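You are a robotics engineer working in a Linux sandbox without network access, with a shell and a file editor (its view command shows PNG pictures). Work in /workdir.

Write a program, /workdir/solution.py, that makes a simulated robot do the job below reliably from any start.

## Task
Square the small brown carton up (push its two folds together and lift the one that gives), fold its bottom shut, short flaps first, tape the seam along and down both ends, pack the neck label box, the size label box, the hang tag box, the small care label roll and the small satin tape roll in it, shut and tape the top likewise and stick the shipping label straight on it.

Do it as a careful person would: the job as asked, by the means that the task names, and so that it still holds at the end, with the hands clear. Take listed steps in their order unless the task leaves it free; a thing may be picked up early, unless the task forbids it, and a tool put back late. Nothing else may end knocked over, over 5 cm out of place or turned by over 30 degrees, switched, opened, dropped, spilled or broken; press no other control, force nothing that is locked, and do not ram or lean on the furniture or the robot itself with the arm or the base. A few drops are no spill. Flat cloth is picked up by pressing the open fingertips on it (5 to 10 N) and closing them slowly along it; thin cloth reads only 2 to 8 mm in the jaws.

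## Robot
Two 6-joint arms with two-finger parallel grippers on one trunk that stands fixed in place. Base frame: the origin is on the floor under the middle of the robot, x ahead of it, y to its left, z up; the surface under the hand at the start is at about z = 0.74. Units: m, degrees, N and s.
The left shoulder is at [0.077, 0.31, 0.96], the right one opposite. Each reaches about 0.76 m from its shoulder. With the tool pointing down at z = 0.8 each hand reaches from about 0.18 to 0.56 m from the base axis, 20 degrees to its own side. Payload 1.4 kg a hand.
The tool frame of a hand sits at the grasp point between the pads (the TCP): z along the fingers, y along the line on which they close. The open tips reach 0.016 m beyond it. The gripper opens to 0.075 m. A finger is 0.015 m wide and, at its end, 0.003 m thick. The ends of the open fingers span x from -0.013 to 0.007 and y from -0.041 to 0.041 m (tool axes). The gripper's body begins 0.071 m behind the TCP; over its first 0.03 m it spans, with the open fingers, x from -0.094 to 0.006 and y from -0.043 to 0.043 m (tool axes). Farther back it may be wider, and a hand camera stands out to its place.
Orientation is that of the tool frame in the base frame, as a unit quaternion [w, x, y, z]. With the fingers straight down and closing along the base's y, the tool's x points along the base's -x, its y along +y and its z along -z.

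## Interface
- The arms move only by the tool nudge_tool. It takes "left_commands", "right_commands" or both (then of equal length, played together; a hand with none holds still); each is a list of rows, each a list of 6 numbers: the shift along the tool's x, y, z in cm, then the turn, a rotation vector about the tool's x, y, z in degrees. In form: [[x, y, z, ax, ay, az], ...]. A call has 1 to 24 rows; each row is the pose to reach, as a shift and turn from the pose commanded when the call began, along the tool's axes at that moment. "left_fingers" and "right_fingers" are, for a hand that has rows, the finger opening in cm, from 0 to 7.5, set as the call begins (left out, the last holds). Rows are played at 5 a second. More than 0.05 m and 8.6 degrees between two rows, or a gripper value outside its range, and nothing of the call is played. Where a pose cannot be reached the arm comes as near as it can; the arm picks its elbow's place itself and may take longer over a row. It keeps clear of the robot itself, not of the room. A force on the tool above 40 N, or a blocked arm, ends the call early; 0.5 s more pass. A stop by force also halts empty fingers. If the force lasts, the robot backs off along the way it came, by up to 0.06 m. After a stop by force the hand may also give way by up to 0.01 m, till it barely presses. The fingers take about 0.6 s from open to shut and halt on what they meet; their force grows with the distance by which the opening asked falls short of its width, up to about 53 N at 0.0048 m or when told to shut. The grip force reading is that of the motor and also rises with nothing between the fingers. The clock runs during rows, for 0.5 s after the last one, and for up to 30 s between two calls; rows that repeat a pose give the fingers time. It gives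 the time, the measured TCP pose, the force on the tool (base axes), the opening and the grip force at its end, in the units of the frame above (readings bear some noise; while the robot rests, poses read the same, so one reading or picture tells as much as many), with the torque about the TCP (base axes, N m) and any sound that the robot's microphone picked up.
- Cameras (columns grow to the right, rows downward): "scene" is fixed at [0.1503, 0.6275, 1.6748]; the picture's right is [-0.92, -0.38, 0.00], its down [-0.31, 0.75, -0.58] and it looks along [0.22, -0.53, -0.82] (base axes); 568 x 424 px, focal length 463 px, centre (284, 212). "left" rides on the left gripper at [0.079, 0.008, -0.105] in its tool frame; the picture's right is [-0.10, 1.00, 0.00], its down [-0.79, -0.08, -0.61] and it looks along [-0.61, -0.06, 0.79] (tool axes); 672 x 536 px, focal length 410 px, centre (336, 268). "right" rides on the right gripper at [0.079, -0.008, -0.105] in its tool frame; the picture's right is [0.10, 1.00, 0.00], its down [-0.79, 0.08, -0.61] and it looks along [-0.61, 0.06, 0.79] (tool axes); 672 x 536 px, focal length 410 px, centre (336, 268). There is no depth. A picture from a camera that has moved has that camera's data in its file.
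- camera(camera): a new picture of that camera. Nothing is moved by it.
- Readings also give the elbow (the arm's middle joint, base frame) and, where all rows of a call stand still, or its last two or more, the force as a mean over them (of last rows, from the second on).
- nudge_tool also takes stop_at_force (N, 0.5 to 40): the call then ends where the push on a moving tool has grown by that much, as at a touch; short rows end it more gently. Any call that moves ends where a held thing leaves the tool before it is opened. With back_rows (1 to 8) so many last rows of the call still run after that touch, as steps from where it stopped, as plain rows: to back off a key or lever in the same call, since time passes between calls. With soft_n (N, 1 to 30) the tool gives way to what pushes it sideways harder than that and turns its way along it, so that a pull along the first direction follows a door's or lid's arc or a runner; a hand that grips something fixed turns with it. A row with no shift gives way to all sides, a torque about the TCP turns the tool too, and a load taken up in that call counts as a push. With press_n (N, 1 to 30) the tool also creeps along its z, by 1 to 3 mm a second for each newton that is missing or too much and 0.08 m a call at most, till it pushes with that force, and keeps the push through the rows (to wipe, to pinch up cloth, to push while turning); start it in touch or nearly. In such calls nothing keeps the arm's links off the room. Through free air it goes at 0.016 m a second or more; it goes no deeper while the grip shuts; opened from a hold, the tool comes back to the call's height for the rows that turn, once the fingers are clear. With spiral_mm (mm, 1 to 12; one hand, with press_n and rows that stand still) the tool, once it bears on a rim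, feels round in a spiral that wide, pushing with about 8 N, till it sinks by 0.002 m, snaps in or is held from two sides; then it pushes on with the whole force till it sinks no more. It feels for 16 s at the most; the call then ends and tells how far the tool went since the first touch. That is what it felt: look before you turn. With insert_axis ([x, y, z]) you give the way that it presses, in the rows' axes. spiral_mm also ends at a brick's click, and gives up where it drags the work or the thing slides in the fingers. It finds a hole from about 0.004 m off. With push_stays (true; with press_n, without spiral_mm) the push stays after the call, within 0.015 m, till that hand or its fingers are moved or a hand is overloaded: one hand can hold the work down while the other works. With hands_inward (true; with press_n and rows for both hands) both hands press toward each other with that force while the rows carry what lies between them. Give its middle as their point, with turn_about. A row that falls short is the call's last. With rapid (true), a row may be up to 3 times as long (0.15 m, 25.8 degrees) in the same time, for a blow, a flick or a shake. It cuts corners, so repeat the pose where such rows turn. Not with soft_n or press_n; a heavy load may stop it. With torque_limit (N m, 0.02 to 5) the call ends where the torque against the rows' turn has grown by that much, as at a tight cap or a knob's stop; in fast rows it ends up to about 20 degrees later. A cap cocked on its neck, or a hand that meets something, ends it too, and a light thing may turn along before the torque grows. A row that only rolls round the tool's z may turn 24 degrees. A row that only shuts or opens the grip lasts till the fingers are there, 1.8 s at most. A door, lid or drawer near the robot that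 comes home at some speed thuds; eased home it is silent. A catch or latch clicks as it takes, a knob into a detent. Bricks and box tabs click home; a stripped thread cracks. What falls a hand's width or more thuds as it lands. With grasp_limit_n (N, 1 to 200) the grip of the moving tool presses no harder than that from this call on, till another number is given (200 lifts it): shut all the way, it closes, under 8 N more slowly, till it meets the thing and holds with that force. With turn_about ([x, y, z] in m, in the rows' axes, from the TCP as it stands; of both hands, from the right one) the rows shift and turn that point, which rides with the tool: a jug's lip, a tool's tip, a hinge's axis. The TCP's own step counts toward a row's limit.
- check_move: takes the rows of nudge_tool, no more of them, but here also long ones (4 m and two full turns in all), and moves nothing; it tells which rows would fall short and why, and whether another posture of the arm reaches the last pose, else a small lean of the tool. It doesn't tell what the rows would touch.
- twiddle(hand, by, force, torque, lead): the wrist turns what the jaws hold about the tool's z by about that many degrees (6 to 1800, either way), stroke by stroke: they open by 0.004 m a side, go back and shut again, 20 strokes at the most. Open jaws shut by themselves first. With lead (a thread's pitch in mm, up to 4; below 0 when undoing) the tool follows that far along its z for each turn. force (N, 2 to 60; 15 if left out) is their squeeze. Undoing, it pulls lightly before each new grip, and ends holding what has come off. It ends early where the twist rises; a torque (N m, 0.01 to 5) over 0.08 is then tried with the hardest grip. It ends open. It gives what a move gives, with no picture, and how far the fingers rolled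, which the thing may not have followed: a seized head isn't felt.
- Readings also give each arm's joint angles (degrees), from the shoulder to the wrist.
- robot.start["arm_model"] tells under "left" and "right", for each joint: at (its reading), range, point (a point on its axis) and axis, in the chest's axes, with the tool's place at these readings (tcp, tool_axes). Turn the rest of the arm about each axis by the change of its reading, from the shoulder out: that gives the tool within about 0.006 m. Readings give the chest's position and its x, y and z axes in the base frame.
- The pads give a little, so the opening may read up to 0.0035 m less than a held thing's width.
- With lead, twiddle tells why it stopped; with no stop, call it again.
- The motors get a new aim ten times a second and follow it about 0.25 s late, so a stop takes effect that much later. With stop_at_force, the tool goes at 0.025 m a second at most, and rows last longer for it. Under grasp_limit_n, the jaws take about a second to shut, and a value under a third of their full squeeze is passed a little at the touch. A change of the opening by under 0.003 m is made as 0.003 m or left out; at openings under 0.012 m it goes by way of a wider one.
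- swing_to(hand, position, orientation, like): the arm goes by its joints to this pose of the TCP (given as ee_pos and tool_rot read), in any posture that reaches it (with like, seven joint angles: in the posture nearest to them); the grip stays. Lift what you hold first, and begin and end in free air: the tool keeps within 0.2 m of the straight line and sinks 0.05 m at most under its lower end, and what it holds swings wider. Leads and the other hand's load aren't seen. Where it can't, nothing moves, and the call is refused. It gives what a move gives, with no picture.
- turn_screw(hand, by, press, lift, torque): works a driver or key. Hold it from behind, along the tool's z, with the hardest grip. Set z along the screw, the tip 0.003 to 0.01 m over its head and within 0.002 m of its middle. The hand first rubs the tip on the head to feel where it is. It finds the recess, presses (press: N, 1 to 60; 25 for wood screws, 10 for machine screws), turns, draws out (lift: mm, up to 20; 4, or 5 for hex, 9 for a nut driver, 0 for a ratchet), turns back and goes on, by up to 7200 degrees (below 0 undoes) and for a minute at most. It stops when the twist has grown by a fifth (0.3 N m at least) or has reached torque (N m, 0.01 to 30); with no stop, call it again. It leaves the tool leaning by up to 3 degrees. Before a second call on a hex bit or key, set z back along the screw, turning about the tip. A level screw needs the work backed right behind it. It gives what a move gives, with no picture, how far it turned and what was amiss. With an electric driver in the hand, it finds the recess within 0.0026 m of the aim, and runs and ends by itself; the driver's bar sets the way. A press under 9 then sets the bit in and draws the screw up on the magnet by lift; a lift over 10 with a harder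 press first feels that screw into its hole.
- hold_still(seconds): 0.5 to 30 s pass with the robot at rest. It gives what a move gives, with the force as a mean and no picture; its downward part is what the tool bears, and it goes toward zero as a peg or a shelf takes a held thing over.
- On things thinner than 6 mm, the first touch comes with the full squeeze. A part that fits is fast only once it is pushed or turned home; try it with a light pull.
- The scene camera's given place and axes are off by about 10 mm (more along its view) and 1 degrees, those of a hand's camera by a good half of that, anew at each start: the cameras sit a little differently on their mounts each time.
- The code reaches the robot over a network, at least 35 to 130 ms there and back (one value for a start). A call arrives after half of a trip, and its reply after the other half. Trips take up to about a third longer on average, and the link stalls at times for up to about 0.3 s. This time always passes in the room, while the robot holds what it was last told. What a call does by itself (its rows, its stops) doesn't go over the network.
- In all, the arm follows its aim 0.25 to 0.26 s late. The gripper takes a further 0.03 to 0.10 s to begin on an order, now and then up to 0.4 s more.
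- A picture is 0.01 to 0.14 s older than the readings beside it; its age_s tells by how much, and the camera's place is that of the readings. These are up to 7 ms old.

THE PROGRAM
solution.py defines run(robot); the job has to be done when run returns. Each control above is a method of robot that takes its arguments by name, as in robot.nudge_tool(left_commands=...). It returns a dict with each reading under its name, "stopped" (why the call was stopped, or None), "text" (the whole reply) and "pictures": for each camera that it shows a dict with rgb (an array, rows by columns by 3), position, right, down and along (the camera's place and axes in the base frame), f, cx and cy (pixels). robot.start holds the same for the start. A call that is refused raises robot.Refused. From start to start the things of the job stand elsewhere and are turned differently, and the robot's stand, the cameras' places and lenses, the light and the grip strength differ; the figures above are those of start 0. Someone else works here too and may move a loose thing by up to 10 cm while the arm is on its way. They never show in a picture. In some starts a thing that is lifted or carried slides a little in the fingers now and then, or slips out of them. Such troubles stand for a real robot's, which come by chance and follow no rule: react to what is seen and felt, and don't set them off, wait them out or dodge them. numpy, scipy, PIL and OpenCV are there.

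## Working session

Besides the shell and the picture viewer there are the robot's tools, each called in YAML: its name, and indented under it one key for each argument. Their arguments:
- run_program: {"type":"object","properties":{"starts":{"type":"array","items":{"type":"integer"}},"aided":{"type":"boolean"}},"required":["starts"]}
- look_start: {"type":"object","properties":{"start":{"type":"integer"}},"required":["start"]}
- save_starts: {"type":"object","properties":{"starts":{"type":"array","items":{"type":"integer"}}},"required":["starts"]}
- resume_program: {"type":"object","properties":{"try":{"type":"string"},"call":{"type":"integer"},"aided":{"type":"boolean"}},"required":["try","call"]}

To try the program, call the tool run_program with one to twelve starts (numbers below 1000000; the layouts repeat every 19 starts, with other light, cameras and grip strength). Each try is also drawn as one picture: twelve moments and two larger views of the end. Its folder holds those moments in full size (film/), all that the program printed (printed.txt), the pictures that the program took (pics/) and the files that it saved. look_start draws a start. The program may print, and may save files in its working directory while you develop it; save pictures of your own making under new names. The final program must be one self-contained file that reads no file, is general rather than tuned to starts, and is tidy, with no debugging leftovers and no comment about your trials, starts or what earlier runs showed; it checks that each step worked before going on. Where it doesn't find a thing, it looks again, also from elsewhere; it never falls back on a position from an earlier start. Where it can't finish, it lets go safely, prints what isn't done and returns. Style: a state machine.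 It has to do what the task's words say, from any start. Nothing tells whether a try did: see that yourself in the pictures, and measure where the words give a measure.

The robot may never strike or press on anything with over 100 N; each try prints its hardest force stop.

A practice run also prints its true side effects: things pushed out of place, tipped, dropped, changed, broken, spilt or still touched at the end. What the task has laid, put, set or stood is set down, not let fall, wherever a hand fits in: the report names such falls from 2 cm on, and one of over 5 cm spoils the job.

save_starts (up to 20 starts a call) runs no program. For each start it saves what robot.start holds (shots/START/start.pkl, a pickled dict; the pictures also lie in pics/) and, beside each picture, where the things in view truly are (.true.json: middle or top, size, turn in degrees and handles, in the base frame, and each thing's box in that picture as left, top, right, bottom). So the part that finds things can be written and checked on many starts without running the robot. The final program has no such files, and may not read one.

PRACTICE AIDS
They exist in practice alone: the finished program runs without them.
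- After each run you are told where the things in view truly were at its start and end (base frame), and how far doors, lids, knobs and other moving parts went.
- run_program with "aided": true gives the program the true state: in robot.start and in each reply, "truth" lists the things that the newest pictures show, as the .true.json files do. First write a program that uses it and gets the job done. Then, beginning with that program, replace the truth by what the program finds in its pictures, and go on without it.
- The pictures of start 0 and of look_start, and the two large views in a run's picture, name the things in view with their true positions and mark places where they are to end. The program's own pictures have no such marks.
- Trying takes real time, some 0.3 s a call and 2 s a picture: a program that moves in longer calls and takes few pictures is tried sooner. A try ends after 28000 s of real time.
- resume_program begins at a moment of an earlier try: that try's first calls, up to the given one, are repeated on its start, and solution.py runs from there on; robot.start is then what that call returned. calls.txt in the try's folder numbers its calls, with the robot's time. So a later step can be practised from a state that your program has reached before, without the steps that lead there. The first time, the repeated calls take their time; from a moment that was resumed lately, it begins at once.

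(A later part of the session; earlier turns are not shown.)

```bash
cd /workdir; ls dev tmp; wc -l dev/*.py
```

```text
dev:
__pycache__
base0.py
calfit.py
calfit2.py
calfit3.py
crop.py
ctl.py
dry.py
exp046.py
fitfric.py
geo.py
gun.py
mont.py
ov.py
plan.py
steps.py

tmp:
a.png
calfit.pkl
calfit2.pkl
dry
hand.py
lay.py
m.png
m0.png
m1.png
pin.py
reach.py
reach2.py
s0.png
s1.py
s2.py
sq.py
tri.py
tri2.py
  134 dev/base0.py
   56 dev/calfit.py
   28 dev/calfit2.py
   20 dev/calfit3.py
    3 dev/crop.py
  166 dev/ctl.py
   32 dev/dry.py
   10 dev/exp046.py
   20 dev/fitfric.py
   72 dev/geo.py
   39 dev/gun.py
   13 dev/mont.py
   13 dev/ov.py
  155 dev/plan.py
  258 dev/steps.py
 1019 total
```

```bash
cd /workdir; cat dev/base0.py dev/ctl.py
```

```text
"""Exploration library."""
import math, pickle, os
import numpy as np
from scipy.spatial.transform import Rotation as Rot
rad, deg = np.radians, np.degrees
EX, EY, EZ = np.eye(3)
def V(*a): return np.array(a, float)
def unit(v): v=np.asarray(v,float); return v/np.linalg.norm(v)
def rot(axis, angle): return Rot.from_rotvec(unit(axis)*rad(angle)).as_matrix()
def rotvec(R): return Rot.from_matrix(R).as_rotvec()
def pose(R, p):
    T=np.eye(4); T[:3,:3]=R; T[:3,3]=p; return T
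def inv(T): return pose(T[:3,:3].T, -T[:3,:3].T@T[:3,3])
def frame(z, x):
    z=unit(z); x=unit(np.asarray(x,float)-np.dot(x,z)*z); return np.column_stack([x,np.cross(z,x),z])
def q2R(q): return Rot.from_quat([q[1],q[2],q[3],q[0]]).as_matrix()
def R2q(R):
    q=Rot.from_matrix(R).as_quat(); return [float(q[3]),float(q[0]),float(q[1]),float(q[2])]
def down(yaw=0, pitch=0, roll=0):
    """tool down; yaw about z; pitch>0 leans the tips away (along yaw direction); roll>0 leans tips to the left"""
    return rot(EZ,yaw)@rot(EY,-pitch)@rot(EX,roll)@np.diag([-1.,1,-1])
def shift(T,d): T=T.copy(); T[:3,3]+=d; return T
def blend(A,B,t):
    return pose(A[:3,:3]@Rot.from_rotvec(t*rotvec(A[:3,:3].T@B[:3,:3])).as_matrix(), A[:3,3]*(1-t)+B[:3,3]*t)
def gap(A,B): return np.linalg.norm(A[:3,3]-B[:3,3]), deg(np.linalg.norm(rotvec(A[:3,:3].T@B[:3,:3])))
def line(A,B,step=0.03,turn=7.0,n=None):
    d,a=gap(A,B); n=n or max(1,math.ceil(max(d/step,a/turn)))
    return [blend(A,B,(i+1)/n) for i in range(n)]
def path(A,ways,step=0.03,turn=7.0):
    out=[]
    for B in ways:
        out+=line(A,B,step,turn); A=B
    return out
LO=V(-148,-88,2,-88,2,-118); HI=V(173,118,175,88,178,118)
L0,L1,L2,L3,LA,LB,BEND=0.02,0.264,0.2522,0.0726,0.16774,0.04397,13.77
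def fk_all(side,q):
    s=1 if side=='left' else -1
    yaw=-s*rad(q[0]); r=V(math.cos(yaw),math.sin(yaw),0); n=V(-r[1],r[0],0)
    d=lambda a: r*math.sin(rad(a))+EZ*math.cos(rad(a))
    B=V(0.06,s*0.3,0.96); S=B+L0*r; E=S+L1*d(q[1]); F=E+L2*d(q[1]+q[2]-BEND)
    u=d(q[1]+q[2]+q[3]); w=d(q[1]+q[2]+q[3]+90); W=F+L3*u
    b=s*rad(q[4]-90); z=u*math.cos(b)+n*math.sin(b); y0=np.cross(z,w)
    c=-s*rad(q[5]); x=w*math.cos(c)+y0*math.sin(c)
    T=pose(np.column_stack([x,np.cross(z,x),z]), W+LA*z+LB*x)
    axes=[-s*EZ,n,n,n,-s*w,-s*z]; pts=[B,S,E,F,W,W]
    return T,axes,pts
def fk(side,q): return fk_all(side,q)[0]
def jac(side,q):
    T,axes,pts=fk_all(side,q)
    return np.array([np.r_[np.cross(a,T[:3,3]-p),a] for a,p in zip(axes,pts)]).T
def ik(side,T):
    s=1 if side=='left' else -1
    x,z,p=T[:3,0],T[:3,2],T[:3,3]
    W=p-LA*z-LB*x-V(0.06,s*0.3,0.96)
    yaw=math.atan2(W[1],W[0]); r=V(math.cos(yaw),math.sin(yaw),0); n=V(-r[1],r[0],0)
    b=math.asin(np.clip(z@n,-1,1)); a=math.atan2(z@r,z[2])%(2*math.pi)
    fr=W@r-L0-L3*math.sin(a); fz=W[2]-L3*math.cos(a)
    c=(fr*fr+fz*fz-L1*L1-L2*L2)/(2*L1*L2)
    if abs(c)>1: return None
    e=math.acos(c); q2=math.atan2(fr,fz)-math.atan2(L2*math.sin(e),L1+L2*c)
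    w=r*math.cos(a)-EZ*math.sin(a)
    q6=-s*math.atan2(x@np.cross(z,w),x@w)
    q3=deg(e)+BEND
    return V(-s*deg(yaw),deg(q2),q3,deg(a)-deg(q2)-q3,90+s*deg(b),deg(q6))
def margin(side,T):
    q=ik(side,T)
    if q is None: return -99
    return min(np.min(q-LO),np.min(HI-q),q[2]-BEND-8)
SIDES=('left','right')
class Bot:
    def __init__(s,robot,cmd=None):
        s.robot=robot; s.log=[]; s.take(robot.start)
        s.cmd={h:s.meas[h].copy() for h in SIDES}; s.n=0
    def take(s,r):
        if 'truth' in r: s.truth={t['name'].replace('small brown carton','c'):t for t in r['truth']}
        if 'left_ee_pos' not in r: return
        s.r=r; s.t=r['time_s']
        s.meas={h:pose(q2R(r[h+'_tool_rot']),r[h+'_ee_pos']) for h in SIDES}
        s.q={h:np.delete(np.array(r[h+'_joint angles']),2) for h in SIDES}
        s.F={h:np.array(r.get(h+'_mean force',r[h+'_wrist_force'])) for h in SIDES}
        s.M={h:np.array(r[h+'_moment']) for h in SIDES}
        s.w={h:r[h+'_grip_width'] for h in SIDES}
    def note(s):
        s.log.append({h:(s.cmd[h].copy(),s.meas[h].copy(),s.q[h].copy(),s.F[h].copy(),s.M[h].copy()) for h in SIDES})
    def swing(s,h,T):
        r=s.robot.swing_to(hand=h,position=[float(v) for v in T[:3,3]],orientation=R2q(T[:3,:3]))
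        s.take(r); s.cmd[h]=T.copy()
        if r['stopped']: print('swing stopped',r['stopped'])
        s.note(); return r
    def rows(s,h,poses):
        I=inv(s.cmd[h]); out=[]
        for P in poses:
            D=I@P; out.append([float(v) for v in np.r_[D[:3,3]*100,deg(rotvec(D[:3,:3]))]])
        return out
    def play(s,left=None,right=None,lf=None,rf=None,**kw):
        P={h:list(p) for h,p in (('left',left),('right',right)) if p is not None}
        for h,f in (('left',lf),('right',rf)):
            if f is not None and h not in P: P[h]=[s.cmd[h]]
        n=max(len(p) for p in P.values())
        for h in P:
            P[h]+=[P[h][-1]]*(n-len(P[h]))
            m=min(margin(h,T) for T in P[h])
            if m<0: print('!! margin',h,round(m,1),[ (i,None if ik(h,T) is None else ik(h,T).round()) for i,T in enumerate(P[h]) if margin(h,T)<0][:1])
        for i in range(0,n,24):
            a={h+'_commands':s.rows(h,P[h][i:i+24]) for h in P}
            if i==0:
                if lf is not None: a['left_fingers']=lf*100
                if rf is not None: a['right_fingers']=rf*100
            r=s.robot.nudge_tool(**a,**kw); s.take(r)
            for h in P: s.cmd[h]=P[h][i:i+24][-1].copy()
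            extra=[l for l in r['text'].split('\n') if not l.startswith(('left_','right_','chest','time_s')) and 'joints allow' not in l]
            if extra: print('  >',extra)
            if r['stopped']: return r
            s.note()
        return r
    def go(s,left=None,right=None,step=0.03,turn=7.0,**kw):
        a={}
        for h,T in (('left',left),('right',right)):
            if T is not None: a[h]=path(s.cmd[h],T if isinstance(T,list) else [T],step,turn)
        return s.play(**a,**kw)
    def pic(s,cam):
        r=s.robot.camera(camera=cam); s.take(r); return r['pictures'][cam]
    def wait(s,t=0.5):
        r=s.robot.hold_still(seconds=t); s.take(r); s.note(); return r
    def show(s,tag='',hands=SIDES):
        for h in hands:
            print(f'{tag} t={s.t} {h[0]} p={s.meas[h][:3,3].round(4)} err_mm={((s.meas[h]-s.cmd[h])[:3,3]*1000).round(1)} rot={deg(rotvec(s.meas[h][:3,:3]@s.cmd[h][:3,:3].T)).round(1)} F={s.F[h].round(1)} M={s.M[h].round(2)} w={s.w[h]}')
    def save(s): pickle.dump(s.log,open('log.pkl','wb'))
CAMP={'left':V(0.079,0.008,-0.105),'right':V(0.079,-0.008,-0.105)}
CAMR={'left':frame(V(-.61,-.06,.79),V(-.10,1,0)),'right':frame(V(-.61,.06,.79),V(.10,1,0))}
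def look(h,target,R,dist,u=336,v=150):
    ray=unit(V((u-336)/410.,(v-268)/410.,1))
    c=np.asarray(target)-dist*(R@CAMR[h]@ray)
    return pose(R,c-R@CAMP[h])
"""Exploration controller with calibration and friction feed-forward."""
from base0 import *
np.set_printoptions(suppress=True,precision=4,linewidth=200)
def pert(T,x): return T@pose(Rot.from_rotvec(rad(x[3:6])).as_matrix(),np.asarray(x[:3])/1000)
def grav(h,q):
    T,ax,pts=fk_all(h,q)
    B,S,E,F,W,_=pts
    ms=[(1,(S+E)/2,1.47),(2,(E+F)/2,0.98),(3,(F+W)/2,0.47),(4,W+0.03*T[:3,2],0.4),(5,W+0.09*T[:3,2],0.6)]
    return np.array([sum((c-pts[j])[0]*9.81*m*ax[j][1]-(c-pts[j])[1]*9.81*m*ax[j][0] for k,c,m in ms if k>=j) for j in range(6)])
KP=V(80,80,80,10,10,10)
class Arm:
    def __init__(s,h,cal):
        s.h=h; s.off=np.array(cal['off']); s.mount=np.array(cal['mount'])
        s.B=shift(np.eye(4),V(.35,0,.8))@pert(np.eye(4),np.array(cal['base']))@shift(np.eye(4),-V(.35,0,.8))
        s.dir=np.zeros(6); s.trim=np.zeros(6); s.push=np.zeros(6); s.load=None
    def fk(s,q): return s.B@fk(s.h,q+s.off)
    def ik(s,T):
        q=ik(s.h,inv(s.B)@T); return None if q is None else q-s.off
    def margin(s,T):
        q=s.ik(T)
        return -99 if q is None else min(np.min(q-LO),np.min(HI-q),q[2]-BEND-8)
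    def give(s,q,push):
        w=push.copy()
        if s.load is not None:
            m,c=s.load; f=V(0,0,9.81*m); w+=np.r_[f,np.cross(fk(s.h,q+s.off)[:3,:3]@c,f)]
        return deg(jac(s.h,q+s.off).T@w/KP)
    def band(s,q):
        G=np.abs(grav(s.h,q)); return V(.48,.38+.11*G[1],1.02,.72+.26*G[3],.92,.76)
class Bot:
    def __init__(s,robot,cal,state=None):
        s.robot=robot; s.arm={h:Arm(h,cal[h]) for h in SIDES}; s.truth={}; s.hist=[]
        s.take(robot.start); s.calls=0
        for h,a in s.arm.items():
            a.cmd=s.read[h].copy(); a.aim=s.q[h].copy()
        if state:
            s.calls=state['calls']
            for h,a in s.arm.items(): a.cmd,a.aim,a.dir,a.trim,a.push,a.load=state[h]
            s.q,s.T,s.F,s.M,s.w,s.t=state['meas']
    def mark(s):
        s.calls+=1
        st={h:(a.cmd.copy(),a.aim.copy(),a.dir.copy(),a.trim.copy(),a.push.copy(),a.load) for h,a in s.arm.items()}
        st['calls']=s.calls; st['meas']=(s.q,s.T,s.F,s.M,s.w,s.t); st['truth']=s.truth
        os.makedirs('st',exist_ok=True); pickle.dump(st,open(f'st/{s.calls}.pkl','wb'))
    def goal(s,h): return s.arm[h].fk(s.arm[h].aim)
    def take(s,r):
        if 'truth' in r: s.truth={**s.truth,**{t['name'].replace('small brown carton','c'):t for t in r['truth']}}; s.seen=[t['name'].replace('small brown carton','c') for t in r['truth']]
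        if 'left_ee_pos' not in r:
            if not hasattr(s,'q'): s.read={h:np.eye(4) for h in SIDES}; s.q={h:np.zeros(6) for h in SIDES}
            return
        s.r=r; s.t=r['time_s']
        s.read={h:pose(q2R(r[h+'_tool_rot']),r[h+'_ee_pos']) for h in SIDES}
        s.q={h:np.delete(np.array(r[h+'_joint angles']),2) for h in SIDES}
        s.T={h:s.arm[h].fk(s.q[h]) for h in SIDES}
        s.F={h:np.array(r.get(h+'_mean force',r[h+'_wrist_force'])) for h in SIDES}
        s.M={h:np.array(r[h+'_moment']) for h in SIDES}
        s.w={h:r[h+'_grip_width'] for h in SIDES}
    def swing(s,h,T):
        a=s.arm[h]; q=a.ik(T); N=fk(h,q); q0=s.q[h]
        r=s.robot.swing_to(hand=h,position=[float(v) for v in N[:3,3]],orientation=R2q(N[:3,:3]))
        s.take(r); a.cmd=N; a.aim=s.q[h].copy(); a.dir=np.clip((q-s.q[h])/a.band(q),-1,1); a.trim[:]=0; a.push[:]=0
        if r['stopped']: print('swing stopped',r['stopped'])
        s.mark(); return r
    def play(s,left=None,right=None,lf=None,rf=None,**kw):
        P={h:list(p) for h,p in (('left',left),('right',right)) if p is not None}
        for h,f in (('left',lf),('right',rf)):
            if f is not None and h not in P: P[h]=[s.goal(h)]
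        n=max(len(p) for p in P.values()); Q={}
        for h in P:
            a=s.arm[h]; P[h]+=[P[h][-1]]*(n-len(P[h])); Q[h]=[a.ik(T) for T in P[h]]
            bad=[(i,None if q is None else q.round()) for i,(q,T) in enumerate(zip(Q[h],P[h])) if a.margin(T)<-3]
            if bad: raise RuntimeError(f'{h} unreachable {bad[:2]} of {n}')
        return s.joints(Q,lf,rf,**kw)
    def joints(s,Q,lf=None,rf=None,lp=None,rp=None,**kw):
        N=len(next(iter(Q.values()))); PU={}
        for h in Q:
            p=lp if h=='left' else rp; a=s.arm[h]
            if p is not None and np.ndim(p)==2: PU[h]=[np.r_[v,0,0,0][:6] for v in list(p)+[p[-1]]*(N-len(p))]
            else: p=a.push if p is None else np.r_[p,0,0,0][:6]; PU[h]=[a.push+(p-a.push)*(k+1)/N for k in range(N)]
            a.push=PU[h][-1]
        rows=[]; last={h:(s.arm[h].cmd,s.arm[h].aim,s.arm[h].dir) for h in Q}
        for k in range(len(next(iter(Q.values())))):
            new={}
            for h in Q:
                a=s.arm[h]; q=Q[h][k]; d=np.clip(last[h][2]+(q-last[h][1])/0.08,-1,1)
                new[h]=(fk(h,np.clip(q+a.band(q)*d+a.trim+a.give(q,PU[h][k]),LO+.2,HI-.2)),q,d)
            m=max(math.ceil(max(gap(last[h][0],new[h][0])[0]/.049,gap(last[h][0],new[h][0])[1]/8.5,1e-6)) for h in Q)
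            for i in range(1,m): rows.append({h:(blend(last[h][0],new[h][0],i/m),last[h][1]+(new[h][1]-last[h][1])*i/m,new[h][2]) for h in Q})
            rows.append(new); last=new
        for i in range(0,len(rows),24):
            part=rows[i:i+24]; args={}
            for h in Q:
                I=inv(s.arm[h].cmd)
                args[h+'_commands']=[[float(v) for v in np.r_[(I@r[h][0])[:3,3]*100,deg(rotvec((I@r[h][0])[:3,:3]))]] for r in part]
            if i==0:
                if lf is not None: args['left_fingers']=lf*100
                if rf is not None: args['right_fingers']=rf*100
            r=s.robot.nudge_tool(**args,**kw); s.take(r)
            for h in Q: s.arm[h].cmd,s.arm[h].aim,s.arm[h].dir=part[-1][h]
            extra=[l for l in r['text'].split('\n') if not l.startswith(('left_','right_','chest','time_s')) and 'joints allow' not in l and 'stops so far' not in l]
            if extra: print(f'  >{s.calls+1}',extra)
            if r['stopped'] or any('reach' in e for e in extra):
                s.mark()
                for h in Q: s.swing(h,s.T[h])
                r['stopped']=r['stopped'] or 'short'
                return r
            s.mark()
        return r
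    def go(s,left=None,right=None,step=0.03,turn=6.5,**kw):
        a={}
        W={h:[s.goal(h)]+(T if isinstance(T,list) else [T]) for h,T in (('left',left),('right',right)) if T is not None}
        m=max(len(w) for w in W.values())
        for h in W: W[h]+=[W[h][-1]]*(m-len(W[h])); a[h]=[]
        for k in range(1,m):
            n=max(len(line(W[h][k-1],W[h][k],step,turn)) for h in W)
            for h in W: a[h]+=line(W[h][k-1],W[h][k],n=n)
        return s.play(**a,**kw)
    def jgo(s,left=None,right=None,lf=None,rf=None,speed=1.0,**kw):
        G={h:s.arm[h].ik(T) for h,T in (('left',left),('right',right)) if T is not None}
        n=2
        for h,q in G.items():
            if q is None or s.arm[h].margin(s.arm[h].fk(q))<0: raise RuntimeError(f'{h} unreachable {q}')
            X=[fk(h,s.arm[h].aim+(q-s.arm[h].aim)*t) for t in np.linspace(0,1,6)]
            n=max(n,math.ceil(5*max(max(gap(A,B)[0]/.04,gap(A,B)[1]/7.5) for A,B in zip(X,X[1:]))/speed)+1)
        ts=np.minimum(np.arange(1,n+1)/(n-.6),1)
        return s.joints({h:[s.arm[h].aim+(q-s.arm[h].aim)*t for t in ts] for h,q in G.items()},lf,rf,**kw)
    def settle(s,*hands):
        Q={}
        for h in hands:
            a=s.arm[h]; e=a.aim-s.q[h]; flip=(e*a.dir<0)&(abs(e)>.15); same=(e*a.dir>=0)&(abs(e)>.1)
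            a.trim=a.trim+e*same; a.dir=np.where(flip,np.sign(e),a.dir); Q[h]=[a.aim]
        s.joints(Q)
    def pic(s,cam):
        r=s.robot.camera(camera=cam); s.take(r); p=r['pictures'][cam]
        T0=pose(np.column_stack([p['right'],p['down'],p['along']]),p['position'])
        if cam!='scene': T0=pert(s.arm[cam].fk(s.q[cam])@inv(fk(cam,s.q[cam]))@T0,s.arm[cam].mount)
        p['T']=T0; s.mark(); pickle.dump((cam,T0,p['f'],s.T,{k:s.truth[k] for k in getattr(s,'seen',[])}),open(f'st/pic{s.calls}.pkl','wb')); return p
    def wait(s,t=0.5):
        r=s.robot.hold_still(seconds=t); s.take(r); s.mark(); return r
    def show(s,tag='',hands=SIDES):
        for h in hands:
            G=s.goal(h)
            print(f'#{s.calls} {tag} t={s.t} {h[0]} p={s.T[h][:3,3].round(3)} err={((s.T[h]-G)[:3,3]*1000).round(1)} dq={(s.q[h]-s.arm[h].aim).round(1)} F={s.F[h].round(1)} M={s.M[h].round(2)} w={s.w[h]}')
    def carton(s,tag='',cams=('scene',)):
        seen={} if cams else {k:s.truth[k] for k in s.seen}
        for c in cams:
            s.pic(c); seen.update({k:s.truth[k] for k in s.seen})
        c=seen.get('c')
        ab=lambda k:''.join(w[0] for w in k.split()[1:3])
        print(f'#{s.calls} {tag} t={s.t}',c and (c['centre'],c['yaw'],c['tilt']),' '.join(f"{ab(k)}={t['now']:.1f}" for k,t in sorted(seen.items()) if 'now' in t))
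CAL7={'left':dict(off=[0.33,-0.23,0.56,4.54,1.49,-3.31],mount=[3.43,-7.72,-9.17,-0.5,0.07,-0.25],base=[18.73,-3.23,-2.3,0.83,-1.19,-0.21]),
      'right':dict(off=[0.09,-0.27,0.3,-0.82,0.42,0.1],mount=[2.09,2.66,1.55,-0.48,-0.42,-0.53],base=[-1.67,-1.22,1.97,-0.17,-0.53,0.0])}
def tip(R,p): return pose(R,p-R[:,2]*.017-R[:,0]*.001)
def resume(robot,run,call,cal=CAL7):
    st=pickle.load(open(f'/workdir/runs/{run}/st/{call}.pkl','rb')); b=Bot(robot,cal,st); b.truth={**st['truth'],**b.truth}; return b
def view(b,h,target,direction,dist,v=130,near=None,mm=5):
    """reachable tool pose whose camera sees target at row v from the given direction"""
    a=b.arm[h]; best=None; d=unit(direction); q0=a.aim if near is None else near
    for vv in (v,v-50,v+50):
      ray=CAMR[h]@unit(V(0,(vv-268)/410.,1)); F=frame(ray,EX)
      for spin in range(0,360,10):
        R=rot(d,spin)@frame(d,V(.3,.2,1))@F.T; T=look(h,target,R,dist,v=vv)
        m=a.margin(T)
        if m<mm or T[2,3]<.83: continue
        c=np.abs(a.ik(T)-q0).max()-2*min(m,20)+abs(vv-v)*.5
        if best is None or c<best[0]: best=(c,T)
    return None if best is None else best[1]
```

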